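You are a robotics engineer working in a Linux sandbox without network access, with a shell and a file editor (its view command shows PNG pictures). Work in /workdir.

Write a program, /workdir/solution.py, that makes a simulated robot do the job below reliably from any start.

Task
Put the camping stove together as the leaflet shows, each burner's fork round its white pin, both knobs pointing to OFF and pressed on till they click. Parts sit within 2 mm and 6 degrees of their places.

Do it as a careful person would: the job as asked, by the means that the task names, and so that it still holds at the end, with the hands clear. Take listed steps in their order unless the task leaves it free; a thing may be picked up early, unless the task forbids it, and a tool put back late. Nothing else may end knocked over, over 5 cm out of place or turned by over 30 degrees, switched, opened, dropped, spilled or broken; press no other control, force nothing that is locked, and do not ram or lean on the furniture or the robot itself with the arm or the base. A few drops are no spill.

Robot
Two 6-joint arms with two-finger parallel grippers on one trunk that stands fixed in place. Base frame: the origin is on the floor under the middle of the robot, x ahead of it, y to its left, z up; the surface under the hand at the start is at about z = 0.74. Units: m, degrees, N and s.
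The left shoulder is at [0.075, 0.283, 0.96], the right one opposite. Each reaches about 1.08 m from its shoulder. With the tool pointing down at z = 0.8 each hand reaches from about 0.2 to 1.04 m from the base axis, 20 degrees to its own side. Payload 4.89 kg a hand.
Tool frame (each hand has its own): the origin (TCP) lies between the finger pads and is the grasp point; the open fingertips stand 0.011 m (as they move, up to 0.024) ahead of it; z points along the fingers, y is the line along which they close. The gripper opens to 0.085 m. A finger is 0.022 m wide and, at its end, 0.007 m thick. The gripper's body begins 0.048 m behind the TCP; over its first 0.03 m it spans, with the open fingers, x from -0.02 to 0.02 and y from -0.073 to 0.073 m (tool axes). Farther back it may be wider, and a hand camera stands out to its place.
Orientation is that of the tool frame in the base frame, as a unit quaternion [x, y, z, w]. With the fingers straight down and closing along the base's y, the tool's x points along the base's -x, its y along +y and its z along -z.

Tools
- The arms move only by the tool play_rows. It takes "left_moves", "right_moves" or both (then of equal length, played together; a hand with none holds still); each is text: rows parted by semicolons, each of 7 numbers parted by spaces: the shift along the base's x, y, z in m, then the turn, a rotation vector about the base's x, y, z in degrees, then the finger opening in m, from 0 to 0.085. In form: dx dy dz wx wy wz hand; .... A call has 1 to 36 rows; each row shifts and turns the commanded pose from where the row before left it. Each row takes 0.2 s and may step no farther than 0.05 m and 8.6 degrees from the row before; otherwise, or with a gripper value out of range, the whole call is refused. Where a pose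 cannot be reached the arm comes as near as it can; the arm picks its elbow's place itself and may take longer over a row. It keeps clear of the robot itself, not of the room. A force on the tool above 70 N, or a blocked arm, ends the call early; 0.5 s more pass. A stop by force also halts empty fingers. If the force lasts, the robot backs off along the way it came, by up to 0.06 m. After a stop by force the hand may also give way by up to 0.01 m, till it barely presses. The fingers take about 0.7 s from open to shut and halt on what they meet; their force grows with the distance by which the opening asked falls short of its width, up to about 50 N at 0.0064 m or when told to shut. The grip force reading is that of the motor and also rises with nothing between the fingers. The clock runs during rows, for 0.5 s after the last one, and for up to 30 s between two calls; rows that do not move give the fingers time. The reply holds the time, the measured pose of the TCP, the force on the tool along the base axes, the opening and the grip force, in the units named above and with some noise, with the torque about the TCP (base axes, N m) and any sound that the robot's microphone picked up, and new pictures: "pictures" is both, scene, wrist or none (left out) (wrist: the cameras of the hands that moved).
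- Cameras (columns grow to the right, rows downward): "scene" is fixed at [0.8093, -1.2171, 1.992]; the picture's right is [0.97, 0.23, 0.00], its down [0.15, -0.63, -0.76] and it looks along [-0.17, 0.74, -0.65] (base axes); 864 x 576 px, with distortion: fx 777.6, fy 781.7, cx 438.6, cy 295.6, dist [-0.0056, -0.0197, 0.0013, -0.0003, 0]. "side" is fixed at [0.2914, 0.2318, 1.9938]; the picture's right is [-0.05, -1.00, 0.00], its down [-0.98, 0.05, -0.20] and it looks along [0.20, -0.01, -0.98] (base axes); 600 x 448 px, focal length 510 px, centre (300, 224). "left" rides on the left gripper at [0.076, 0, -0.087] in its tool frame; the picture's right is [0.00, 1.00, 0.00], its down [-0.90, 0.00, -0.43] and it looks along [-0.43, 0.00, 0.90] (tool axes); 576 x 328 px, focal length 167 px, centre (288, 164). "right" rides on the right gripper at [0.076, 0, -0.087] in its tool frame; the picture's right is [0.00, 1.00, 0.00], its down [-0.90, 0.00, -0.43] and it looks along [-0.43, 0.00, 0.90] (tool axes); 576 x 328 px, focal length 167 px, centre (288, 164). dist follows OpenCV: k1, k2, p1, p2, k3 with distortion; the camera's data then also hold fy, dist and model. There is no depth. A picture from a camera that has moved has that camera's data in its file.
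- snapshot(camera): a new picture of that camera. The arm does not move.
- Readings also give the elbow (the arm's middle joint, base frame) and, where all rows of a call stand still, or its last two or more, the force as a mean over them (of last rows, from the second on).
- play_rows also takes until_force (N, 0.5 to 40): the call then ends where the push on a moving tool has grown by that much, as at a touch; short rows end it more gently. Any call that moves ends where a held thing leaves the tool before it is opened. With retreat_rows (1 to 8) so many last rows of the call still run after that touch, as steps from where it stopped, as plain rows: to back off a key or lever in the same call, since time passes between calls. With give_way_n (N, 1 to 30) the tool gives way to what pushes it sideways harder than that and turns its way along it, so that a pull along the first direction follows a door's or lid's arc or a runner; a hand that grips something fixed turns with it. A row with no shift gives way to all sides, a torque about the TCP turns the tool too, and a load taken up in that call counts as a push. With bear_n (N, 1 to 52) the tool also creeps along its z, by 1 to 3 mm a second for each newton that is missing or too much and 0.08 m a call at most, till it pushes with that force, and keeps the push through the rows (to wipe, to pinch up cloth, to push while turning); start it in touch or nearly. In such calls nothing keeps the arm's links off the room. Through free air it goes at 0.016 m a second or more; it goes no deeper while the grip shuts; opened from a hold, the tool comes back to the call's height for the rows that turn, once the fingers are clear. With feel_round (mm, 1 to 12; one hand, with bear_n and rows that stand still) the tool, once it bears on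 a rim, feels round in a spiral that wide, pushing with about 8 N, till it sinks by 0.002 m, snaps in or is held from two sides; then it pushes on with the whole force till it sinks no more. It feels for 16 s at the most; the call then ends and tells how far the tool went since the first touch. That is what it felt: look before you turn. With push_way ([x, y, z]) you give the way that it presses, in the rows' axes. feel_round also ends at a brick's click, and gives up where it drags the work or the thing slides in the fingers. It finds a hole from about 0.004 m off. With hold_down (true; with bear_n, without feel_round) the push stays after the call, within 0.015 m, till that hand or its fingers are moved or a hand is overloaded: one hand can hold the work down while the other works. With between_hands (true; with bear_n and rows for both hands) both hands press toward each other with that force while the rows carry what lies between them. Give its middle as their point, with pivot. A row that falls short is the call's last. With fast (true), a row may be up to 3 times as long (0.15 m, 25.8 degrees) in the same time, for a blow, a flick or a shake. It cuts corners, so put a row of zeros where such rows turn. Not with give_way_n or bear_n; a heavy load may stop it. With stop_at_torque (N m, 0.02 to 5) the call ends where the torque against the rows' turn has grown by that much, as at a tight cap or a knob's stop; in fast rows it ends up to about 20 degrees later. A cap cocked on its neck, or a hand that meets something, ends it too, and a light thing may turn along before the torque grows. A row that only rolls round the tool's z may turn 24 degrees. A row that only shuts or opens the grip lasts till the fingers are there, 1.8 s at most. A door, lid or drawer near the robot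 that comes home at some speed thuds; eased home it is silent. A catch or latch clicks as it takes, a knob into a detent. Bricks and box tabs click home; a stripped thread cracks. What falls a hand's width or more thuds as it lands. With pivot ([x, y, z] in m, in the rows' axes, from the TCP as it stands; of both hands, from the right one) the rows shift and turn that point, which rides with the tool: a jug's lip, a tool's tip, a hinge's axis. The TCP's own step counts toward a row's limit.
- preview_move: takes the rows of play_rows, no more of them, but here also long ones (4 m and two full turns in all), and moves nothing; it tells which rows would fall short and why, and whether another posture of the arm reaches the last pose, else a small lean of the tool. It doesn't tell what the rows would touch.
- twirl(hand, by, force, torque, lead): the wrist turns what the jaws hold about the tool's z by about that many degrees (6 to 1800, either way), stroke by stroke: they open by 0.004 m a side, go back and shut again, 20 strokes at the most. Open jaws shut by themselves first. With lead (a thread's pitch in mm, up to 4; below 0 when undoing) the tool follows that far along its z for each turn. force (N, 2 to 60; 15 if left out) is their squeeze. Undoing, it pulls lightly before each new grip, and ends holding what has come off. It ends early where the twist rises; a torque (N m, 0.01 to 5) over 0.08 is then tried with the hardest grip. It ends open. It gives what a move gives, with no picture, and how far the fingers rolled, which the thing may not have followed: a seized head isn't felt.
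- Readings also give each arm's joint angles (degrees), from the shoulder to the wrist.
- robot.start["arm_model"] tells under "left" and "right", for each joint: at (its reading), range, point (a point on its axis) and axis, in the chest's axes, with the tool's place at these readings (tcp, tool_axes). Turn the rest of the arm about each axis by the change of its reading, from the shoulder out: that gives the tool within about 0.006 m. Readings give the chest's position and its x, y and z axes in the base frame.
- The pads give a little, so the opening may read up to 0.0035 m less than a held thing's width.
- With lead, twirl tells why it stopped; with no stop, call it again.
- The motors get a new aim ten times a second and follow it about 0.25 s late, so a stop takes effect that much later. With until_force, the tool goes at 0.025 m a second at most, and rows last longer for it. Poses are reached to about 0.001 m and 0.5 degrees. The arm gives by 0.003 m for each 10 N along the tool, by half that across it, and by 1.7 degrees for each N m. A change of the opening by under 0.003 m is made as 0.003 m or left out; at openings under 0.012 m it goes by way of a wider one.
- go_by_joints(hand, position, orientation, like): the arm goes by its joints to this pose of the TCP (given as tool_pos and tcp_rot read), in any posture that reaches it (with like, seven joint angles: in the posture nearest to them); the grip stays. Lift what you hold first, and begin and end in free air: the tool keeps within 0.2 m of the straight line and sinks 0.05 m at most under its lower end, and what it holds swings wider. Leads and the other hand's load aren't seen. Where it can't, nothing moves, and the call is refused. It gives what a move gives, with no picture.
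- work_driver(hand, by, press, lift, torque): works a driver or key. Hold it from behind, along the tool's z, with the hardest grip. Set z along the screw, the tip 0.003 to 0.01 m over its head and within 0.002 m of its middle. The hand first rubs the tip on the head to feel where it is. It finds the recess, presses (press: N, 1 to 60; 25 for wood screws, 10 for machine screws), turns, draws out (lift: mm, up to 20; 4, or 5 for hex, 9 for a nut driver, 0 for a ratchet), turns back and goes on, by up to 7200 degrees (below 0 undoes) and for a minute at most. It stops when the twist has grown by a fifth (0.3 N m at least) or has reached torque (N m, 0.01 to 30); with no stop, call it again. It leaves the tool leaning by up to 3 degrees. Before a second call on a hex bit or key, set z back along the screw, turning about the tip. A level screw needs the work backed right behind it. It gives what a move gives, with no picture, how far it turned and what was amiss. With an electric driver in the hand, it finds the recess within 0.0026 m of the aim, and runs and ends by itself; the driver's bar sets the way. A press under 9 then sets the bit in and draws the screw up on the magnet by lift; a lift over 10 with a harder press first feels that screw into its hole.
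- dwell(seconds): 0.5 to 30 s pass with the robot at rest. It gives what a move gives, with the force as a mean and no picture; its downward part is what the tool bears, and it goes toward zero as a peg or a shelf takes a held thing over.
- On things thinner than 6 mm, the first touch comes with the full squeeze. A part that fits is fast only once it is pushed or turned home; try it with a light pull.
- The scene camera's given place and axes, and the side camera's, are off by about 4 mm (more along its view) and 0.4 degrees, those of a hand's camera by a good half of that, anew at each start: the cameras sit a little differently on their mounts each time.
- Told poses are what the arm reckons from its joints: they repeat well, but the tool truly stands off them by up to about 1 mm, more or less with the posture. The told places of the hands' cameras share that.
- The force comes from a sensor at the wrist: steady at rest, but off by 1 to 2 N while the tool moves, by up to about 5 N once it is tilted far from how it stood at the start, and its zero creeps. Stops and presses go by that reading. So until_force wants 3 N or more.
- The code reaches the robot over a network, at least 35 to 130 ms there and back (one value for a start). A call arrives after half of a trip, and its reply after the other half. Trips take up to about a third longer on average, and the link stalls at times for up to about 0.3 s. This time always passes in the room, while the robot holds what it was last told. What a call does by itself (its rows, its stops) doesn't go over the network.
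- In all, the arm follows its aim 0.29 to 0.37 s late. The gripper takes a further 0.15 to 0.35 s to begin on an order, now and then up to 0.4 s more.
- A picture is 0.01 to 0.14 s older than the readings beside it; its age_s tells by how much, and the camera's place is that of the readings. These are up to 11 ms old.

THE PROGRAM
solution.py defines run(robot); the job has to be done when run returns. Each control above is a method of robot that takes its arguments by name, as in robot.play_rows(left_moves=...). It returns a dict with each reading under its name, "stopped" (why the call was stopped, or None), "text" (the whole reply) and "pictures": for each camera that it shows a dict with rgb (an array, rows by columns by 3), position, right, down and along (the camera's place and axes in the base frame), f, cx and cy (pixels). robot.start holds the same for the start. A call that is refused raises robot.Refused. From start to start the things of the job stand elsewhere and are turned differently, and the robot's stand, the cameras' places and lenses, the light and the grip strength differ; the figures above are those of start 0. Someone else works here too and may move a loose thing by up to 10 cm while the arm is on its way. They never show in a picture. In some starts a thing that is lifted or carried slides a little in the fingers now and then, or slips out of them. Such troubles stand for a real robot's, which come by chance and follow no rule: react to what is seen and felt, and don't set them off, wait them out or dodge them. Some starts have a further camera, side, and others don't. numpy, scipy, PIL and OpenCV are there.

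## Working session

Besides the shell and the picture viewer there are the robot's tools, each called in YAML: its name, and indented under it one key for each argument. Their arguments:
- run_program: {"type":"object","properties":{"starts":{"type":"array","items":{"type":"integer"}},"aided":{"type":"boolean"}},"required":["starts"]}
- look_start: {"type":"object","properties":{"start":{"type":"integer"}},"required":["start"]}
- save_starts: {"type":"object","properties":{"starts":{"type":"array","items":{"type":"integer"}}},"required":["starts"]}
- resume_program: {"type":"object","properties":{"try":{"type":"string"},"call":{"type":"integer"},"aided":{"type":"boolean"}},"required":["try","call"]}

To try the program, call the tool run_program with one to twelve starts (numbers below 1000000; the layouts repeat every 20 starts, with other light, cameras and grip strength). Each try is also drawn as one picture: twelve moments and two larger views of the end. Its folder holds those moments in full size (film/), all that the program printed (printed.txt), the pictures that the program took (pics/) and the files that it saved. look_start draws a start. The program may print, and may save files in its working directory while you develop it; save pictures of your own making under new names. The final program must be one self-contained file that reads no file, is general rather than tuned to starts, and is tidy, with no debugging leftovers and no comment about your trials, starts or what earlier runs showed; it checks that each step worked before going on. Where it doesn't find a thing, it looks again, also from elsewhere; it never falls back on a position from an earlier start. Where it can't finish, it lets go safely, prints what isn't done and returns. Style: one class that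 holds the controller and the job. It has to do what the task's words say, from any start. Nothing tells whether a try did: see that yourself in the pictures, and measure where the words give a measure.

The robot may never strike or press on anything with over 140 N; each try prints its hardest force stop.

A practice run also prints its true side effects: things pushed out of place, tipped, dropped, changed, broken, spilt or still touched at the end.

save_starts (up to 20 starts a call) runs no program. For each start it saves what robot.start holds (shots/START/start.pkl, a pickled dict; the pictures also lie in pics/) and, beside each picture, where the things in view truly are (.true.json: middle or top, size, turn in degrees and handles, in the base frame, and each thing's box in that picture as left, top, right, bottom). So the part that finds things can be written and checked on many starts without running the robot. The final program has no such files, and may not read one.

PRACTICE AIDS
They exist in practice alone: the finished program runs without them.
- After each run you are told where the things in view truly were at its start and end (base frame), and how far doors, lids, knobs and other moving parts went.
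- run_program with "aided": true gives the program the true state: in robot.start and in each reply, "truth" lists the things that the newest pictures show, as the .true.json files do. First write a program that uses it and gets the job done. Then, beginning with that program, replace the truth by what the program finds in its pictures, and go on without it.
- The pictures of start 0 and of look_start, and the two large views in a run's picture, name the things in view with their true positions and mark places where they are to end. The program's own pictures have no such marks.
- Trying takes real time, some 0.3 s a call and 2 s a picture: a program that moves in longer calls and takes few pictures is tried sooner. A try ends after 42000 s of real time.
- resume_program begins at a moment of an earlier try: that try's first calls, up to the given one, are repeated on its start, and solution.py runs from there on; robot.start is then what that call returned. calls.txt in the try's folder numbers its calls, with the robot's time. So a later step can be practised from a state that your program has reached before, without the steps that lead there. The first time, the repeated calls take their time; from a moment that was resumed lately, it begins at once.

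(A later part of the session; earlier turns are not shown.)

```bash
cd /workdir; ls; ls dev src; cat src/a_shapes.py
```

```text
dev
m.png
m2.png
pics
runs
shots
solution.py
src
start0
dev:
ba1.py
base.py
c0.npy
e1.py
e2.py
e3.py
e4.py
t1.py
t2.py
tools.py
vt.py
words.pkl

src:
a_shapes.py
b_vision.py
"""Assembles the camping stove: drip rings, burner bases, flame rings, tops, pan supports, knobs.

Everything is measured with the two hand cameras, by fitting edge models of the stove and
of its parts to the pictures. Poses are 4 x 4 matrices in metres; shapes are drawn in mm.
"""
import itertools
from types import SimpleNamespace

import cv2
import numpy as np
from scipy.optimize import least_squares
from scipy.spatial.transform import Rotation

MM = 0.001
DEG = np.pi / 180
HANDS = ("left", "right")
TABLE_Z = 0.74
PLATE_HEIGHT = 70 * MM


# ---------------------------------------------------------------- poses

def shift(x=0.0, y=0.0, z=0.0):
    pose = np.eye(4)
    pose[:3, 3] = x, y, z
    return pose


def turn(axis, degrees):
    pose = np.eye(4)
    pose[:3, :3] = Rotation.from_euler(axis, degrees, degrees=True).as_matrix()
    return pose


def nudge(step):
    """The pose, or the stack of poses, for a shift and a rotation vector."""
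    step = np.asarray(step, float)
    pose = np.zeros(step.shape[:-1] + (4, 4))
    pose[..., :3, :3] = Rotation.from_rotvec(step[..., 3:]).as_matrix()
    pose[..., :3, 3] = step[..., :3]
    pose[..., 3, 3] = 1
    return pose


def step_of(pose):
    return np.r_[pose[:3, 3], Rotation.from_matrix(pose[:3, :3]).as_rotvec()]


def spread(x, y, z, about_x, about_y, about_z):
    """Standard deviations of a pose, given in mm and degrees."""
    return np.array([x * MM, y * MM, z * MM, about_x * DEG, about_y * DEG, about_z * DEG])


def inverse(pose):
    return np.linalg.inv(pose)


def carry(pose, points):
    return np.asarray(points) @ np.swapaxes(pose[..., :3, :3], -1, -2) + (
        pose[:3, 3] if pose.ndim == 2 else pose[..., None, :3, 3])


def yaw_of(pose):
    return np.arctan2(pose[1, 0] - pose[0, 1], pose[0, 0] + pose[1, 1]) / DEG


def tilt_of(pose):
    return np.arccos(np.clip(pose[2, 2], -1, 1)) / DEG


def wrap(degrees, period=360):
    return (degrees + period / 2) % period - period / 2


def apart(a, b):
    return np.linalg.norm(a[:2, 3] - b[:2, 3])


# ---------------------------------------------------------------- shapes
# An edge sample is a row: point (3), tangent (3), style.

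EDGE, STROKE = 0, 1


def circle(radius, z, x=0.0, y=0.0, style=EDGE, stretch=1.0):
    count = int(np.clip(2.4 * radius, 14, 90))
    angle = (np.arange(count) + 0.5) * 2 * np.pi / count
    cos, sin, one = np.cos(angle), np.sin(angle), np.ones(count)
    return np.c_[x + stretch * radius * cos, y + radius * sin, z * one,
                 -stretch * sin, cos, 0 * one, style * one]


def line(start, end, style=EDGE, spacing=2.0):
    start, way = np.array(start, float), np.subtract(end, start)
    count = max(2, int(np.linalg.norm(way) / spacing))
    share = (np.arange(count)[:, None] + 0.5) / count
    return np.c_[start + share * way, np.tile(way / np.linalg.norm(way), (count, 1)),
                 np.full(count, style)]


def turned(edges, degrees):
    matrix = turn("z", degrees)[:3, :3].T
    return np.c_[edges[:, :3] @ matrix, edges[:, 3:6] @ matrix, edges[:, 6]]


def make_shape(edges, profile=None, boxes=(), keys=(), **facts):
    """A solid of revolution plus boxes, with its round edges and the edges that show its turn."""
    section = np.zeros((240, 320), np.uint8)
    if profile is not None:
        cv2.fillPoly(section, [np.round(np.array(profile) * 4).astype(np.int32)], 1)
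    rows = np.vstack(list(edges) + list(keys))
    return SimpleNamespace(
        points=rows[:, :3] * MM, tangents=rows[:, 3:6], stroke=rows[:, 6] == STROKE,
        key=np.arange(len(rows)) >= sum(map(len, edges)), section=section.astype(bool),
        boxes=np.array(boxes, float).reshape(-1, 3, 2) * MM, **facts)


def make_part(kind, radius, height, colour, skin, period, *drawing, **more):
    """skin: points on the upper faces that show the colour; period: turn that repeats the part."""
    return make_shape(*drawing, kind=kind, radius=radius * MM, height=height * MM, colour=colour,
                      skin=skin[:, :3] * MM, period=period, **more)


def drip_ring(r):
    return make_part(
        "drip ring", r, 15, "steel", circle(r - 12.5, 1), 0,
        [circle(r - 17.1, 0.6), circle(r - 7.2, 1.6), circle(r - 0.8, 15)],
        [(r - 16.6, 0), (r - 7.2, 0), (r - 0.6, 14.5), (r - 1.2, 14.5), (r - 7.6, 0.6),
         (r - 16.6, 0.6)])


def burner_base(r):
    fork = [line((r + 0.5, y, z), (r + 12, y, z), spacing=1.2)
            for y in (-7.5, -3.5, 3.5, 7.5) for z in (12, 17)]
    fork += [line((r + 12, y - 2, z), (r + 12, y + 2, z), spacing=1.2)
             for y in (-5.5, 5.5) for z in (12, 17)]
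    disc = [circle(r, z) for z in (12, 17)]
    return make_part(
        "burner base", r, 23, "steel", np.vstack([circle(r - 3, 17), circle(r - 12, 23)]), 360,
        [rim[(rim[:, 0] < 0) | (abs(rim[:, 1]) > 8)] for rim in disc]
        + [circle(r - 8.7, 22), circle(r - 8.5, 17.2), circle(7, 23)],
        [(0, 0), (9.5, 0), (9.5, 12), (r, 12), (r, 17), (r - 8.7, 17), (r - 8.7, 22),
         (r - 9.7, 23), (7, 23), (7, 15), (0, 15)],
        [[(r - 2, r + 12), (y - 2, y + 2), (12, 17)] for y in (-5.5, 5.5)], fork)


def flame_ring(r):
    return make_part(
        "flame ring", r, 13, "brass", circle(r - 3, 13), 0,
        [circle(r, 13), circle(r, 0), circle(r - 6.9, 12.2), circle(r - 6.9, 0.8)],
        [(r - 6, 0), (r, 0), (r, 13), (r - 6, 13), (r - 6.9, 12), (r - 6.9, 1)])


def burner_top(r):
    return make_part(
        "burner top", r, 14, "black", np.vstack([circle(r - 4, 14), circle(r / 3, 14)]), 0,
        [circle(r - 0.2, 12.8), circle(r - 0.2, 6)],
        [(0, 0), (r - 7.7, 0), (r - 7.7, 6), (r, 6), (r, 12.6), (r - 1.4, 14), (0, 14)])


def pan_support():
    arm = [line((34, y, z), (72.5 if z > 50 else 66, y, z), spacing=3)
           for y in (-2.5, 2.5) for z in (43, 53)]
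    arm += [line((x, y, 17), (x, y, 42), spacing=4) for x in (67, 73) for y in (-2.5, 2.5)]
    arm += [line((34, -2.5, z), (34, 2.5, z)) for z in (43, 53)]
    boxes = []
    for reach, z in (((34, 73), (43, 53)), ((67, 73), (0, 43))):
        for side in (reach, (-reach[1], -reach[0])):
            boxes += [[side, (-2.5, 2.5), z], [(-2.5, 2.5), side, z]]
    return make_part(
        "pan support", 73, 53, "black", circle(70, 13), 90,
        [circle(r, z) for r in (67.4, 72.3) for z in (10, 15)],
        [(67.5, 10), (72.25, 10), (72.25, 15), (67.5, 15)], boxes,
        [turned(np.vstack(arm), angle) for angle in (0, 90, 180, 270)])


def gas_knob():
    bar = [line((-11, y, 26), (11, y, 26), spacing=1.2) for y in (-4.3, 4.3)]
    bar += [line((x, -2.5, 26), (x, 2.5, 26), spacing=1.2) for x in (-12.7, 12.7)]
    bar += [line((2, y, 27.1), (11, y, 27.1), spacing=1.2) for y in (-1.2, 1.2)]
    return make_part(
        "gas knob", 15, 27, "red", circle(11, 15), 360,
        [circle(15, 0.6), circle(12.8, 15)],
        [(0, 0), (15, 0), (15, 1), (13.6, 4), (12.8, 15), (0, 15)],
        [[(-12.5, 12.5), (-4.2, 4.2), (15, 26.3)]], bar)


def burner_mount(r):
    """Plinth, tube and white pin of one burner; its edges are part of the stove's."""
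    return make_shape(
        [circle(17, 20), circle(10.15, 18.5), circle(r, 1.7)],
        [(0, 0), (r, 0), (r, 2), (r - 2, 4), (17, 4), (17, 20), (11.65, 20), (10.15, 18.5),
         (10.15, 4), (0, 4)],
        [[(2 - r, 7 - r), (-2.5, 2.5), (0, 33.5)]])


def lettering():
    """Strokes of OFF, MAX and MIN round a spindle."""
    words = [
        ((24.2, -0.35), [[(-1.3, -3), (-1.3, 3.55), (3.2, 3.55)], [(-0.6, 0.05), (3.1, 0.05)],
                         [(5.2, -3), (5.2, 3.55), (9.6, 3.55)], [(5.9, 0.05), (9.6, 0.05)]]),
        ((-0.65, 29.6), [[(-8.9, -2.7), (-8.9, 1.5)], [(-3.9, -2.7), (-3.9, 1.5)],
                         [(-2, -2.7), (0.3, 3.1), (2.5, -2.7)],
                         [(4.2, 3.1), (8.6, -2.7)], [(8.5, 3.1), (4.2, -2.7)]]),
        ((-0.75, -30.45), [[(-8.95, -3.3), (-8.95, 1.5)], [(-2.85, -3.3), (-2.85, 1.5)],
                           [(-8.3, 3.5), (-5.9, -2.9), (-3.5, 3.5)], [(0.05, -3.3), (0.05, 3.7)],
                           [(2.85, -3.3), (2.85, 1.5)], [(7.8, -1.5), (7.8, 3.7)],
                           [(3.2, 3.4), (7.5, -3)]])]
    strokes = [circle(3.0, 0, 24.55, 6.75, STROKE, 1.1)]
    for (x, y), paths in words:
        for path in paths:
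            ends = [(x + up, y - right, 0) for right, up in path]
            strokes += [line(a, b, STROKE, 1.5) for a, b in zip(ends, ends[1:])]
    return np.vstack(strokes)


# The stove's frame lies on its plate, midway between the burners: x to the back, y to the left.
BURNER_Y = {"large": 100, "small": -100}
SPINDLE_X, SPINDLE_Y = -102, 45
STOVE_BODY = np.array([(-130, 102), (-200, 200)]) * MM
MOUNTS = {"large": burner_mount(40), "small": burner_mount(34)}


def stove_shape():
    corners = [(-125, -195, 0), (-125, 195, 0), (85, 195, 0), (85, -195, 0)]
    edges = [line(a, b, spacing=8) for a, b in zip(corners, corners[1:] + corners[:1])]
    for size, y in BURNER_Y.items():
        mount = MOUNTS[size]
        edges.append(np.c_[mount.points / MM + (0, y, 0), mount.tangents, mount.stroke])
        for dx, dy in itertools.product((-49.5, 49.5), repeat=2):
            edges += [circle(7.1, 7, dx, y + dy), circle(3.85, 5.5, dx, y + dy)]
        edges.append(lettering() + (SPINDLE_X, np.sign(y) * SPINDLE_Y, 0, 0, 0, 0, 0))
    return make_shape(edges, period=360)


STOVE = stove_shape()
SUPPORT, KNOB = pan_support(), gas_knob()
# The leaflet's steps: name, shape, and the seat in the stove's frame.
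STEPS = [
    (f"{size} {shape.kind}", shape, shift(0, BURNER_Y[size] * MM, z * MM) @ turn("z", yaw))
    for shapes, z, yaw in (((drip_ring(58), drip_ring(52)), 0, 0),
                           ((burner_base(28), burner_base(22)), 8, 180),
                           ((flame_ring(27), flame_ring(21)), 25, 0),
                           ((burner_top(29), burner_top(23)), 32, 0),
                           ((SUPPORT, SUPPORT), 0, 45))
    for size, shape in zip(BURNER_Y, shapes)
] + [(f"{side} gas knob", KNOB, shift(SPINDLE_X * MM, sign * SPINDLE_Y * MM, 1 * MM))
     for side, sign in (("left", 1), ("right", -1))]


def inside(shape, points):
    ring = np.minimum(np.hypot(points[..., 0], points[..., 1]) * 4 / MM + 0.5, 319).astype(int)
    level = np.clip(points[..., 2] * 4 / MM + 0.5, -1, 239)
    solid = shape.section[level.astype(int), ring] & (level >= 0)
    for box in shape.boxes:
        solid |= ((points > box[:, 0]) & (points < box[:, 1])).all(-1)
    return solid


# ---------------------------------------------------------------- the hand

POINT_DOWN = turn("y", 180)


def tip_length(opening):
    """How far the fingertips stand ahead of the TCP."""
    return np.sqrt(0.05715 ** 2 - (opening / 2 - 0.005) ** 2) - 0.0326


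def hand_solids(opening):
    """Convex pieces of fingers, body and camera: eight corners each, in the tool frame."""
    half, tip = opening / 2 / MM, tip_length(opening) / MM
    knuckle = 62 + 0.15 * half
    slabs = [((-20, 20, -42, 42, -70), (-20, 20, -25, 25, -50)),
             ((-56, 38, -38, 38, -190), (-56, 38, -38, 38, -78)),
             ((38, 98, -22, 22, -120), (66, 94, -22, 22, -80))]
    pieces = [[(x, y, z) for x0, x1, y0, y1, z in slab for x in (x0, x1) for y in (y0, y1)]
              for slab in slabs]
    finger = [((11, half, half + 7.5, tip), (11, half, half + 11, tip - 7)),
              ((11, half, half + 11, tip - 7), (12, half, half + 12, tip - 36)),
              ((14, half, half + 14, tip - 36), (19, half, half + 31, tip - 48)),
              ((19, half, half + 31, tip - 48), (19, 5, knuckle, -57 - 0.3 * half))]
    for side in (-1, 1):
        pieces += [[(x, side * y, z) for width, y0, y1, z in slab
                    for x in (-width, width) for y in (y0, y1)] for slab in finger]
    return np.array(pieces, float) * MM
```

```bash
cd /workdir; cat src/b_vision.py; cat dev/vt.py; cat dev/base.py; cat dev/e4.py
```

```text
# ---------------------------------------------------------------- seeing

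def make_view(picture, tool, opening, fix):
    """A hand camera's picture, ready for measuring; fix corrects the camera's told pose."""
    axes = np.c_[picture["right"], picture["down"], picture["along"]]
    told = shift(*picture["position"])
    told[:3, :3] = Rotation.from_matrix(axes).as_matrix()
    rgb = picture["rgb"].astype(np.float32)
    image = cv2.GaussianBlur(rgb / max(np.percentile(rgb, 70), 20), (0, 0), 0.6)
    view = SimpleNamespace(
        image=image, field=edge_field(image), told=told, camera=told @ fix, tool=tool,
        focal=picture["f"], centre=np.array([picture["cx"], picture["cy"]]) - 0.5)
    blocked = np.zeros(image.shape[:2], np.uint8)
    for piece in hand_solids(opening)[[0, *range(3, 11)]]:
        outline = np.round(project(view, carry(tool, piece))).astype(np.int32)
        cv2.fillConvexPoly(blocked, cv2.convexHull(outline), 1)
    blocked[[0, -1]] = blocked[:, [0, -1]] = 1
    view.clear = cv2.distanceTransform(1 - blocked, cv2.DIST_L2, 3)
    return view


def edge_field(image, floor=0.014):
    """Edge strength from 0 to 1, with the doubled angle of the edge's normal."""
    dx = cv2.Sobel(image, cv2.CV_32F, 1, 0, scale=1 / 8)
    dy = cv2.Sobel(image, cv2.CV_32F, 0, 1, scale=1 / 8)
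    xx, yy, xy = ((a * b).mean(2) for a, b in ((dx, dx), (dy, dy), (dx, dy)))
    power = xx + yy + floor ** 2
    return np.dstack([(xx - yy) / power, 2 * xy / power])


def project(view, points):
    local = (points - view.camera[:3, 3]) @ view.camera[:3, :3]
    return view.centre + view.focal * local[..., :2] / np.maximum(local[..., 2:], 0.005)


def sample(image, pixels):
    flat = np.clip(pixels, -9, 9999).reshape(-1, 2).astype(np.float32)
    rows = np.resize(flat, (len(flat) // 1024 + 1, 1024, 2)) if len(flat) else flat[None]
    if not len(flat):
        return np.zeros(pixels.shape[:-1] + image.shape[2:])
    values = cv2.remap(image, rows, None, cv2.INTER_LINEAR)
    return values.reshape(-1, *image.shape[2:])[:len(flat)].reshape(
        pixels.shape[:-1] + image.shape[2:])


def outline(view, pose, points, tangents):
    """Pixels of edge samples and the edges' normals in the picture."""
    pixels = project(view, carry(pose, points))
    along = project(view, carry(pose, points + 0.1 * MM * tangents)) - pixels
    along /= np.linalg.norm(along, axis=-1, keepdims=True) + 1e-12
    return pixels, along[..., ::-1] * (1, -1)


def in_sight(view, points, bodies, margin=1.5):
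    """Which points are in the picture, not behind the fingers and not behind the bodies."""
    seen = sample(view.clear, project(view, points)) > margin
    lengths = np.r_[np.arange(1.2, 12, 0.6), np.arange(12, 90, 1.5)] * MM
    for shape, pose in bodies:
        start = carry(inverse(pose), points)
        ray = carry(inverse(pose), view.camera[:3, 3]) - start
        ray /= np.linalg.norm(ray, axis=1, keepdims=True)
        near = np.flatnonzero(seen & (np.linalg.norm(np.cross(start, ray), axis=1) < 0.1))
        rays = start[near, None] + lengths[:, None] * ray[near, None]
        seen[near] = ~inside(shape, rays).any(1)
    return seen


def agreement(field, pixels, normals):
    doubled = np.stack([normals[..., 0] ** 2 - normals[..., 1] ** 2,
                        2 * normals[..., 0] * normals[..., 1]], -1)
    return (sample(field, pixels) * doubled).sum(-1)


def search(view, shape, pose, grid, frame=None, chosen=None, covers=(), keep=1):
    """The poses on a grid of steps (axis: values, about frame) that agree best with the edges."""
    frame = pose if frame is None else frame
    if chosen is None:
        chosen = in_sight(view, carry(pose, shape.points), [(shape, pose), *covers])
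    index = np.flatnonzero(chosen)
    if not len(index):
        return [pose]
    index = index[np.linspace(0, len(index) - 1, min(len(index), 320)).astype(int)]
    steps = np.array(list(itertools.product(*(grid.get(axis, [0.0]) for axis in range(6)))))
    poses = frame @ nudge(steps) @ inverse(frame) @ pose
    field = view.field * (view.clear[..., None] > 1.5)
    scores = np.concatenate([
        agreement(field, *outline(view, poses[i:i + 500], shape.points[index],
                                  shape.tangents[index])).mean(1)
        for i in range(0, len(poses), 500)])
    cells = np.array(np.unravel_index(np.arange(len(steps)),
                                      [len(grid.get(axis, [0])) for axis in range(6)])).T
    best = []
    for _ in range(keep):
        top = scores.argmax()
        best.append(poses[top])
        scores[abs(cells - cells[top]).max(1) <= 1] = -1
    return best


def find_edges(view, pixels, normals, stroke, reach):
    """Offset along each normal to the edge or stroke that is there, and its strength."""
    offsets = np.arange(-reach - 1.75, reach + 1.76, 0.25)
    profile = sample(view.image, pixels[:, None] + offsets[:, None] * normals[:, None])
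    grey = profile.mean(2)
    contrast = np.where(stroke[:, None], (grey[:, 12:] + grey[:, :-12]) / 2 - grey[:, 6:-6],
                        np.sqrt(((profile[:, 9:-3] - profile[:, 3:-9]) ** 2).mean(2)))
    before, here, after = contrast[:, :-2], contrast[:, 1:-1], contrast[:, 2:]
    offsets = offsets[7:-7]
    merit = here * ((here >= before) & (here > after)) * np.exp(-0.7 * (offsets / reach) ** 2)
    pick = np.arange(len(pixels)), merit.argmax(1)
    bend = np.minimum(before[pick] - 2 * here[pick] + after[pick], -1e-9)
    fraction = np.clip(0.5 * (before[pick] - after[pick]) / bend, -0.5, 0.5)
    strength = np.where(merit[pick] > 0, here[pick], 0)
    return offsets[pick[1]] + 0.25 * fraction, strength ** 2 / (strength ** 2 + 0.035 ** 2)


def fit(view, shape, pose, doubt, frame=None, covers=(), prior=None, reaches=(3, 2, 1.5, 1.5)):
    """Draws a pose onto the picture's edges; doubt is the spread of the prior pose, about frame.

    Returns the pose, the share of its edges that were found (match), how many of them were in
    sight, and the weight matrix of the measurement.
    """
    frame = pose if frame is None else frame
    prior = pose if prior is None else prior
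    hold = inverse(frame) @ prior
    step = step_of(inverse(frame) @ pose @ inverse(hold))
    result = SimpleNamespace(pose=pose, match=0.0, count=0, share=0.0, weight=np.zeros((6, 6)))
    for round_, reach in enumerate(reaches):
        if round_ in (0, 2):
            seen = in_sight(view, carry(pose, shape.points), [(shape, pose), *covers])
            if seen.sum() < 12:
                return result
            points, tangents = shape.points[seen], shape.tangents[seen]
        pixels, normals = outline(view, pose, points, tangents)
        offsets, strength = find_edges(view, pixels, normals, shape.stroke[seen], reach)
        moved = frame @ nudge(step + 1e-5 * np.eye(6)) @ hold
        slope = ((project(view, carry(moved, points)) - pixels) * normals).sum(2).T / 1e-5
        change = np.zeros(6)
        for scale in (reach / 2, reach / 3, reach / 4, reach / 4):
            weights = strength / (1 + ((offsets - slope @ change) / scale) ** 2) / 0.8 ** 2
            weight = slope.T @ (weights[:, None] * slope)
            change = np.linalg.solve(weight + np.diag(doubt ** -2.0),
                                     slope.T @ (weights * offsets) - step / doubt ** 2)
        step = step + change
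        pose = frame @ nudge(step) @ hold
    support = np.maximum(agreement(view.field, *outline(view, pose, points, tangents)), 0)
    support = np.where(shape.stroke[seen], strength, support)
    match = np.mean(support * np.exp(-0.5 * ((offsets - slope @ change) / 0.7) ** 2))
    return SimpleNamespace(pose=pose, match=match, count=seen.sum(), share=seen.mean(),
                           weight=weight)


def sweep(view, shape, height, foot_z, yaws=(0,), cell=2 * MM, count=4, area=None):
    """Upright poses with the foot at foot_z whose edges near the given height show best."""
    eye = view.camera[:3, 3]
    span = min(2.0 * (eye[2] - foot_z), 0.7)
    xs, ys = (np.arange(low, high, cell) for low, high in (
        area if area is not None else [(eye[0] - span, eye[0] + span),
                                       (eye[1] - span, eye[1] + span)]))
    plane = np.dstack([*np.meshgrid(xs, ys), np.full((len(ys), len(xs)), foot_z + height)])
    pixels = project(view, plane)
    field = edge_field(sample(view.image, pixels)) * (sample(view.clear, pixels) > 2)[..., None]
    field = cv2.GaussianBlur(field, (0, 0), 0.7)
    flat = (abs(shape.points[:, 2] - height) < 7.5 * MM) & ~shape.stroke
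    half = int(np.hypot(*shape.points[flat, :2].T).max() / cell) + 2
    found = []
    for yaw in yaws:
        pose = turn("z", yaw)
        cells = np.round(carry(pose, shape.points[flat])[:, :2] / cell).astype(int) + half
        angle = 2 * np.arctan2(*carry(pose, shape.tangents[flat])[:, 1::-1].T)
        score = 0
        for channel, wave in enumerate((-np.cos(angle), -np.sin(angle))):
            kernel = np.zeros((2 * half + 1, 2 * half + 1), np.float32)
            np.add.at(kernel, (cells[:, 1], cells[:, 0]), wave / flat.sum())
            score = score + cv2.filter2D(field[..., channel].astype(np.float32), -1, kernel,
                                         borderType=cv2.BORDER_CONSTANT)
        for _ in range(count):
            row, column = np.unravel_index(score.argmax(), score.shape)
            found.append((score[row, column], shift(xs[column], ys[row], foot_z) @ pose))
            cv2.circle(score, (int(column), int(row)), int(0.015 / cell), -1.0, -1)
    return sorted(found, key=lambda entry: -entry[0])[:count]

import sys,glob,pickle,time,json
sys.path.insert(0,'/workdir/dev')
from tools import load,sheet
exec(''.join(open(f).read() for f in sorted(glob.glob('/workdir/src/[ab]_*.py'))))
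np.set_printoptions(precision=2,suppress=True,linewidth=170)
def toolpose(pos,q):
    T=shift(*pos); T[:3,:3]=Rotation.from_quat(q).as_matrix(); return T
def V(p,fix=np.eye(4)):
    v=make_view(p,toolpose(p['tool_pos'],p['tcp_rot']),p['opening'],fix); v.rgb=p['rgb']; return v
def draw(v,items,around=None,r=None,size=400,covers=()):
    if around is None: s=r or 2; M=np.array([[s,0,(s-1)/2],[0,s,(s-1)/2]],float); sz=(int(576*s),int(328*s))
    else:
        uv=project(v,np.array(around)); z=(np.array(around)-v.camera[:3,3])@v.camera[:3,2]
        s=size/2/(r*v.focal/max(z,0.02)); M=np.array([[s,0,size/2-s*uv[0]],[0,s,size/2-s*uv[1]]]); sz=(size,size)
    im=cv2.warpAffine(np.clip(255*(np.clip(v.image,0,9)/1.35)**0.8,0,255).astype(np.uint8),M,sz,flags=cv2.INTER_CUBIC)
    m=cv2.warpAffine((v.clear<1).astype(np.uint8),M,sz)
    im[cv2.morphologyEx(m,cv2.MORPH_GRADIENT,np.ones((2,2)))>0]=(0,120,255)
    cols=[(0,255,0),(255,0,255),(0,255,255),(255,255,0)]
    for i,(sh,pose) in enumerate(items):
        P=carry(pose,sh.points); seen=in_sight(v,P,[(sh,pose),*covers])
        for q in project(v,P[seen])*s+M[:,2]:
            cv2.circle(im,(int(q[0]*16),int(q[1]*16)),13,cols[i%4],-1,cv2.LINE_AA,4)
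    return np.ascontiguousarray(im[::-1,::-1])
def mounts(S): return [(MOUNTS[k],S@shift(0,y*MM,0)) for k,y in BURNER_Y.items()]
def show(d): return np.r_[d[:3]/MM,d[3:]/DEG]
import numpy as np, cv2, pickle, json
from scipy.spatial.transform import Rotation as Rot
DOWN = Rot.from_quat([0,1,0,0])
def orient(yaw=0, pitch=0):
    return Rot.from_euler('z',yaw,degrees=True)*Rot.from_euler('y',-pitch,degrees=True)*DOWN
class Base:
    def __init__(s, robot):
        s.r=robot; s.last=robot.start
        s.pos={h:np.array(robot.start[h+'_tool_pos'],float) for h in('left','right')}
        s.rot={h:Rot.from_quat(robot.start[h+'_tcp_rot']) for h in('left','right')}
        s.op={h:min(0.085,robot.start[h+'_opening']) for h in('left','right')}
        s.log=[]
    def rows(s,h,p,R,op,step=0.045,n=None):
        d=np.array(p)-s.pos[h]; w=(R*s.rot[h].inv()).as_rotvec(degrees=True)
        n=n or max(1,int(np.ceil(max(np.linalg.norm(d)/step,np.linalg.norm(w)/8.4))))
        return [' '.join('%.6f'%v for v in [*(d/n),*(w/n),op])]*n
    def go(s,h,p,R=None,op=None,step=0.045,hold=0,**kw):
        R=s.rot[h] if R is None else R
        op=s.op[h] if op is None else op
        rows=s.rows(h,p,R,op,step)+['0 0 0 0 0 0 %.4f'%op]*hold
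        for i in range(0,len(rows),36):
            s.last=s.r.play_rows(**{h+'_moves':';'.join(rows[i:i+36])},**kw)
        s.pos[h]=np.array(p,float); s.rot[h]=R; s.op[h]=op
        if s.last['stopped']:
            print('stopped',s.last['stopped'])
            s.pos[h]=np.array(s.last[h+'_tool_pos'],float)
        return s.last
    def snap(s,cam,tag=''):
        r=s.r.snapshot(camera=cam)
        p=dict(r['pictures'][cam]); p['tag']=tag; p['cam']=cam; p['truth']=r.get('truth')
        for k in r:
            if k.startswith(cam+'_'): p[k[len(cam)+1:]]=r[k]
        for k in s.last:
            if k.startswith(cam+'_') and k[len(cam)+1:] not in p: p[k[len(cam)+1:]]=s.last[k]
        s.log.append(p)
        return p
    def save(s,name='log.pkl'):
        pickle.dump(s.log,open(name,'wb'))
    def camat(s,h,c,R,**kw):
        return s.go(h,np.array(c)-R.apply([0.076,0,-0.087]),R,**kw)
def tip(w): return np.sqrt(0.05715**2-(w/2-0.005)**2)-0.0326
ZP=0.8095
def run(robot):
    b=Base(robot)
    T=robot.start['truth']
    def find(name,side=0):
        T=robot.snapshot(camera='side')['truth']+robot.start['truth']
        return [t for t in T if t['name']==name and (side==0 or np.sign(t['centre'][1]-0.2)==side)][0]
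    def move(h,name,side,G,gp,opn,c,yaw,C,Yaw,zseat,lift,force=4,after=None):
        """G,gp: tool rot and position in part frame"""
        o='left' if h=='right' else 'right'
        b.go(o,[b.pos[o][0],b.pos[o][1],1.0]); b.go(o,[0.45,0.62 if o=='left' else -0.55,1.0],orient(0,0))
        for it in range(2):
            t=find(name,side); cc,yw=c(t),yaw(t)
            Z=Rot.from_euler('z',yw,degrees=True); R=Z*G; p=np.array([*cc,0.74])+Z.apply(gp); a=R.apply([0,0,1])
            if it==0:
                b.go(h,[*b.pos[h][:2],0.93]); b.go(h,[*(p-a*0.04)[:2],0.93],R,op=opn)
            b.go(h,p-a*0.04,R,hold=1)
        b.snap(h,name+' over')
        b.go(h,p,step=0.01,until_force=5); b.snap(h,name+' around')
        r=b.go(h,b.pos[h],op=0,hold=2); print(name,'grip',r[h+'_opening'],r[h+'_grip_force'],r[h+'_contact_force'])
        b.snap(h,name+' gripped')
        r=b.go(h,b.pos[h]+[0,0,0.02],hold=3); print('   lifted',r[h+'_opening'],r[h+'_contact_force'],r[h+'_torque']); b.snap(h,name+' lifted')
        Z=Rot.from_euler('z',Yaw,degrees=True); R=Z*G; p=np.array([*C,zseat])+Z.apply(gp)
        b.go(h,[*b.pos[h][:2],0.92]); b.go(h,[*p[:2],0.92],R)
        r=b.go(h,p+[0,0,lift],hold=1); print('   hover',r[h+'_opening'],np.round((np.array(r[h+'_tool_pos'])-p)*1000,1)); b.snap(h,name+' hover')
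        r=b.go(h,p-[0,0,0.004],step=0.003,until_force=force); print('   down',np.round((np.array(r[h+'_tool_pos'])-p)*1000,1),r[h+'_contact_force'])
        b.snap(h,name+' down')
        if after: after(h,p)
        b.go(h,b.pos[h],op=opn,hold=2); b.go(h,b.pos[h]-R.apply([0,0,0.03]),hold=1); b.snap(h,name+' left')
        print('   ',[t for t in b.log[-1]['truth'] if t['name']==name])
    B={'large':[0.6393,0.3],'small':[0.6393,0.1]}
    cen=lambda t:t['centre'][:2]
    for size,h,Rr,s in (('large','right',0.058,-1),('small','left',0.052,1)):
        G=Rot.from_euler('x',-25*s,degrees=True)*DOWN
        d=-G.apply([0,0,1]); w=np.array([0,s*(Rr-0.0006),0.015])-d*0.0095
        move(h,size+' drip ring',0,G,w+d*tip(0.002),0.013,cen,lambda t:0,B[size],0,ZP,0.04)
    for size,h,Rr in (('large','left',0.028),('small','right',0.022)):
        def c(t):
            a=np.radians(t['yaw']-90); return np.array(t['centre'][:2])-0.006*np.array([np.cos(a),np.sin(a)])
        move(h,size+' burner base',0,DOWN,[0,0,0.008+tip(2*Rr)],2*Rr+0.012,c,lambda t:t['yaw']+90,B[size],0,ZP+0.008,0.018)
    for size,h,Rr in (('large','left',0.027),('small','left',0.021)):
        move(h,size+' flame ring',0,DOWN,[0,0,0.003+tip(2*Rr)],2*Rr+0.012,cen,lambda t:0,B[size],0,ZP+0.025,0.013)
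    for size,h,Rr in (('large','left',0.029),('small','right',0.023)):
        move(h,size+' burner top',0,DOWN,[0,0,0.003+tip(2*Rr)],2*Rr+0.012,cen,lambda t:0,B[size],0,ZP+0.032,0.012)
    for size,h,s in (('large','left',1),('small','right',-1)):
        move(h,'pan support',s,DOWN,[0.047,0,0.038+tip(0.005)],0.018,cen,lambda t:(t['yaw']+90)%90-45,B[size],45*s,ZP,0.012)
    def press(h,p):
        for f in (10,20,35):
            r=b.go(h,p-[0,0,0.012],step=0.002,until_force=f); print('   press',f,np.round((np.array(r[h+'_tool_pos'])-p)*1000,1),r[h+'_contact_force'],[l for l in r['text'].split('\n') if 'sound' in l or 'click' in l], [k for k in r if not k.startswith(('left','right'))])
    for h,s in (('left',1),('right',-1)):
        move(h,'gas knob',s,DOWN,[0,0,0.0165+tip(0.009)],0.022,cen,lambda t:t['yaw']+90,[0.5373,0.2+0.045*s],0,ZP+0.001,0.02,after=press)
    b.go('right',[0.5,-0.2,1.0])
    b.go('left',[0.6,0.2,0.93],hold=1); b.snap('left','end')
    b.save()
```

```bash
cd /workdir; cat dev/tools.py; cat dev/t1.py; cat dev/t2.py; ls runs runs/* | head -80
```

```text
import numpy as np, cv2, pickle
def load(run,name='log.pkl'):
    import glob
    return pickle.load(open(glob.glob(f'/workdir/runs/{run}*/{name}')[0],'rb'))
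def proj(p,X):
    d=np.atleast_2d(X)-p['position']
    z=d@p['along']
    return np.c_[p['cx']+p['f']*(d@p['right'])/z, p['cy']+p['f']*(d@p['down'])/z]
def crop(p,X,r,size=400,flip=True):
    uv=proj(p,X)[0]; z=(np.array(X)-p['position'])@p['along']
    rp=r*p['f']/z; s=size/2/rp
    M=np.array([[s,0,size/2-s*uv[0]],[0,s,size/2-s*uv[1]]])
    im=cv2.warpAffine(p['rgb'],M,(size,size),flags=cv2.INTER_CUBIC)
    return np.ascontiguousarray(im[::-1,::-1]) if flip else im
def sheet(ims,cols,name='/workdir/m.png',gamma=1.0):
    ims=list(ims)
    while len(ims)%cols: ims.append(np.zeros_like(ims[0]))
    im=np.vstack([np.hstack(ims[i:i+cols]) for i in range(0,len(ims),cols)])
    if gamma!=1: im=(255*(im/255.)**gamma).astype(np.uint8)
    cv2.imwrite(name,im[:,:,::-1] if im.ndim==3 else im)
def rect(p,z,x0,x1,y0,y1,res,interp=cv2.INTER_CUBIC):
    """top view: row <-> x (up = +x), col <-> y (left=+y)"""
    xs=np.arange(x1,x0,-res); ys=np.arange(y1,y0,-res)
    X=np.stack([*np.meshgrid(xs,ys,indexing='ij'),np.full((len(xs),len(ys)),z)],-1)
    uv=proj(p,X.reshape(-1,3)).reshape(len(xs),len(ys),2).astype(np.float32)
    uv[((X-p['position'])@p['along'])<0.01]=-10
    return cv2.remap(p['rgb'],uv[...,0],uv[...,1],interp)
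from scipy.spatial.transform import Rotation as Rot
from scipy.optimize import least_squares
def corrected(p,c):
    """c: 3 shift (camera axes, mm), 3 turn (deg), optional f%, cx, cy, """
    A=np.c_[p['right'],p['down'],p['along']]
    U,_,V=np.linalg.svd(A); A=U@V
    q=dict(p); q['cx']=p['cx']-0.5; q['cy']=p['cy']-0.5; q['position']=p['position']+A@c[:3]*1e-3
    B=A@Rot.from_rotvec(c[3:6],degrees=True).as_matrix()
    q['right'],q['down'],q['along']=B.T
    if len(c)>6: q['f']=p['f']*(1+c[6]/100)
    if len(c)>7: q['cx']=p['cx']+c[7]; q['cy']=p['cy']+c[8]
    return q
from scipy.ndimage import map_coordinates
def circ(c,r,n=48):
    a=np.arange(n)*2*np.pi/n
    u=np.c_[np.cos(a),np.sin(a),0*a]
    return np.array(c)+r*u,u
def overlay(p,X,r,curves,size=400,gamma=0.75):
    uv=proj(p,X)[0]; z=(np.array(X)-p['position'])@p['along']
    rp=r*p['f']/z; s=size/2/rp
    M=np.array([[s,0,size/2-s*uv[0]],[0,s,size/2-s*uv[1]]])
    im=cv2.warpAffine(p['rgb'],M,(size,size),flags=cv2.INTER_CUBIC)
    im=(255*(im/255.)**gamma).astype(np.uint8)
    cols=[(255,0,0),(0,255,0),(0,80,255),(255,255,0),(255,0,255),(0,255,255)]
    for i,c in enumerate(curves):
        for q in proj(p,c)*s+M[:,2]:
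            if abs(q).max()<1e4: cv2.circle(im,(int(q[0]*16),int(q[1]*16)),14,cols[i%6],-1,cv2.LINE_AA,4)
    return np.ascontiguousarray(im[::-1,::-1])
def side(p,C,w,z0,z1,res):
    """rectify onto the vertical plane through C that faces the camera"""
    d=np.array(C[:2])-p['position'][:2]; d/=np.linalg.norm(d); t=np.array([d[1],-d[0],0])
    ss=np.arange(-w,w,res); zs=np.arange(z1,z0,-res)
    X=np.array([C[0],C[1],0])+ss[None,:,None]*t+zs[:,None,None]*np.array([0,0,1.])
    uv=proj(p,X.reshape(-1,3)).reshape(len(zs),len(ss),2).astype(np.float32)
    im=cv2.remap(p['rgb'],uv[...,0],uv[...,1],cv2.INTER_CUBIC)
    return im
def fitcircle(views,c,r,arc='all',rng=(2.5,1.5,1.2),pol=0,free=(1,1,1,1),quiet=False):
    x=np.r_[c,r]; free=np.array(free,bool)
    for R in rng:
        obs=[]
        for p in views:
            g=cv2.GaussianBlur(p['rgb'].astype(np.float32).mean(2),(0,0),0.5)
            X,u=circ(x[:3],x[3],72)
            v=p['position']-X; v/=np.linalg.norm(v,axis=1)[:,None]; dot=(u*v).sum(1)
            m={'all':dot>-9,'near':dot>0.05,'far':dot<-0.05}[arc]&((X-p['position'])@p['along']>0.02)
            uv=proj(p,X); t=proj(p,X+1e-4*np.c_[-u[:,1],u[:,0],u[:,2]])-uv; n=np.c_[t[:,1],-t[:,0]]; n/=np.linalg.norm(n,axis=1)[:,None]
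            n*=np.sign(((proj(p,X+1e-4*u)-uv)*n).sum(1))[:,None]
            m&=(uv[:,0]>4)&(uv[:,0]<571)&(uv[:,1]>4)&(uv[:,1]<323)
            s=np.arange(-R,R+.01,0.1)
            P=uv[:,None]+s[None,:,None]*n[:,None]
            f=lambda Q:map_coordinates(g,[Q[...,1],Q[...,0]],order=3)
            d=f(P+0.5*n[:,None])-f(P-0.5*n[:,None]); d=abs(d) if pol==0 else d*pol
            k=d.argmax(1); m&=(k>0)&(k<len(s)-1)&(d.max(1)>3)
            obs.append((p,m,P[np.arange(72),k],n))
        def res(y):
            xx=x.copy(); xx[free]=y
            return np.concatenate([((proj(p,circ(xx[:3],xx[3],72)[0])-e)*n).sum(1)[m] for p,m,e,n in obs])
        o=least_squares(res,x[free],loss='cauchy',f_scale=0.3,x_scale=1e-3); x[free]=o.x
    if not quiet: print(np.round(x*1000,2),len(o.fun),round(float(np.median(abs(o.fun))),2))
    return x
exec(open('/workdir/dev/vt.py').read())
L=[p for p in load('003') if p['tag'] in('stove','spindle')]+[p for p in load('002') if p['tag']=='stove']
c=np.load('dev/c0.npy'); fix=nudge(np.r_[c[:3]*MM,c[3:]*DEG])
S=shift(0.6393,0.2,0.8093); ims=[]
for i,p in enumerate(L):
    v=V(p,fix); t=time.time()
    f=fit(v,STOVE,S,spread(5,5,5,2,2,2),covers=mounts(S))
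    print(i,show(step_of(inverse(S)@f.pose)),round(f.match,2),f.count,round(time.time()-t,2))
    if i in (5,20,28,29): ims.append(draw(v,[(STOVE,f.pose)],r=1.5,covers=mounts(S)))
sheet(ims,2)
exec(open('/workdir/dev/vt.py').read())
L=[p for p in load('003') if p['tag'] in('stove','spindle')]+[p for p in load('002') if p['tag']=='stove']
c=np.load('dev/c0.npy'); fix=nudge(np.r_[c[:3]*MM,c[3:]*DEG])
S=shift(0.6393,0.2,0.8093)
out={k:[] for k in range(4)}
cs=[(-125,-195,0),(-125,195,0),(82,195,0),(82,-195,0)]
for p in L:
    v=V(p,fix); f=fit(v,STOVE,S,spread(5,5,5,2,2,2),covers=mounts(S))
    for k in range(4):
        e=line(cs[k],cs[(k+1)%4],spacing=5); P=e[:,:3]*MM; n3=np.cross([0,0,1],e[:,3:6])
        s=in_sight(v,carry(f.pose,P),mounts(S),5)
        if s.sum()<10: continue
        px,n=outline(v,f.pose,P[s],e[s,3:6]); o,st=find_edges(v,px,n,np.zeros(s.sum(),bool),4)
        k1=((project(v,carry(f.pose,P[s]+MM*n3[s]))-px)*n).sum(1)
        out[k].append(round(float(np.median(o/k1)),1))
for k in out: print(k,out[k])
for i in range(20):
    s=pickle.load(open(f'shots/{i}/start.pkl','rb'))
    tr=[t for f in glob.glob(f'shots/{i}/pics/*.true.json') for t in json.load(open(f))['things'] if t['name']=='camping stove'][0]['centre']
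    row=[]
    for h in HANDS:
        t=time.time()
        v=make_view(s['pictures'][h],toolpose(s[h+'_tool_pos'],s[h+'_tcp_rot']),s[h+'_opening'],np.eye(4))
        F=sweep(v,STOVE,0.003,0.81,range(-180,180,3),cell=0.003,count=1,area=[(0.2,1.0),(-0.5,0.7)])
        sc,P=F[0]; row+=[round(float(sc),3),((P[:2,3]-tr[:2]-[0.013,0])*1000).round(),round(yaw_of(P)),round(time.time()-t,1)]
    print(i,*row)
runs:
002_start0
003_start0
004_start0
005_start0

runs/002_start0:
calls.txt
film
film.png
log.pkl
pics
printed.txt
solution.py

runs/003_start0:
calls.txt
film
film.png
log.pkl
pics
printed.txt
solution.py

runs/004_start0:
calls.txt
film
film.png
log.pkl
pics
printed.txt
solution.py

runs/005_start0:
calls.txt
film
film.png
log.pkl
pics
printed.txt
solution.py
```

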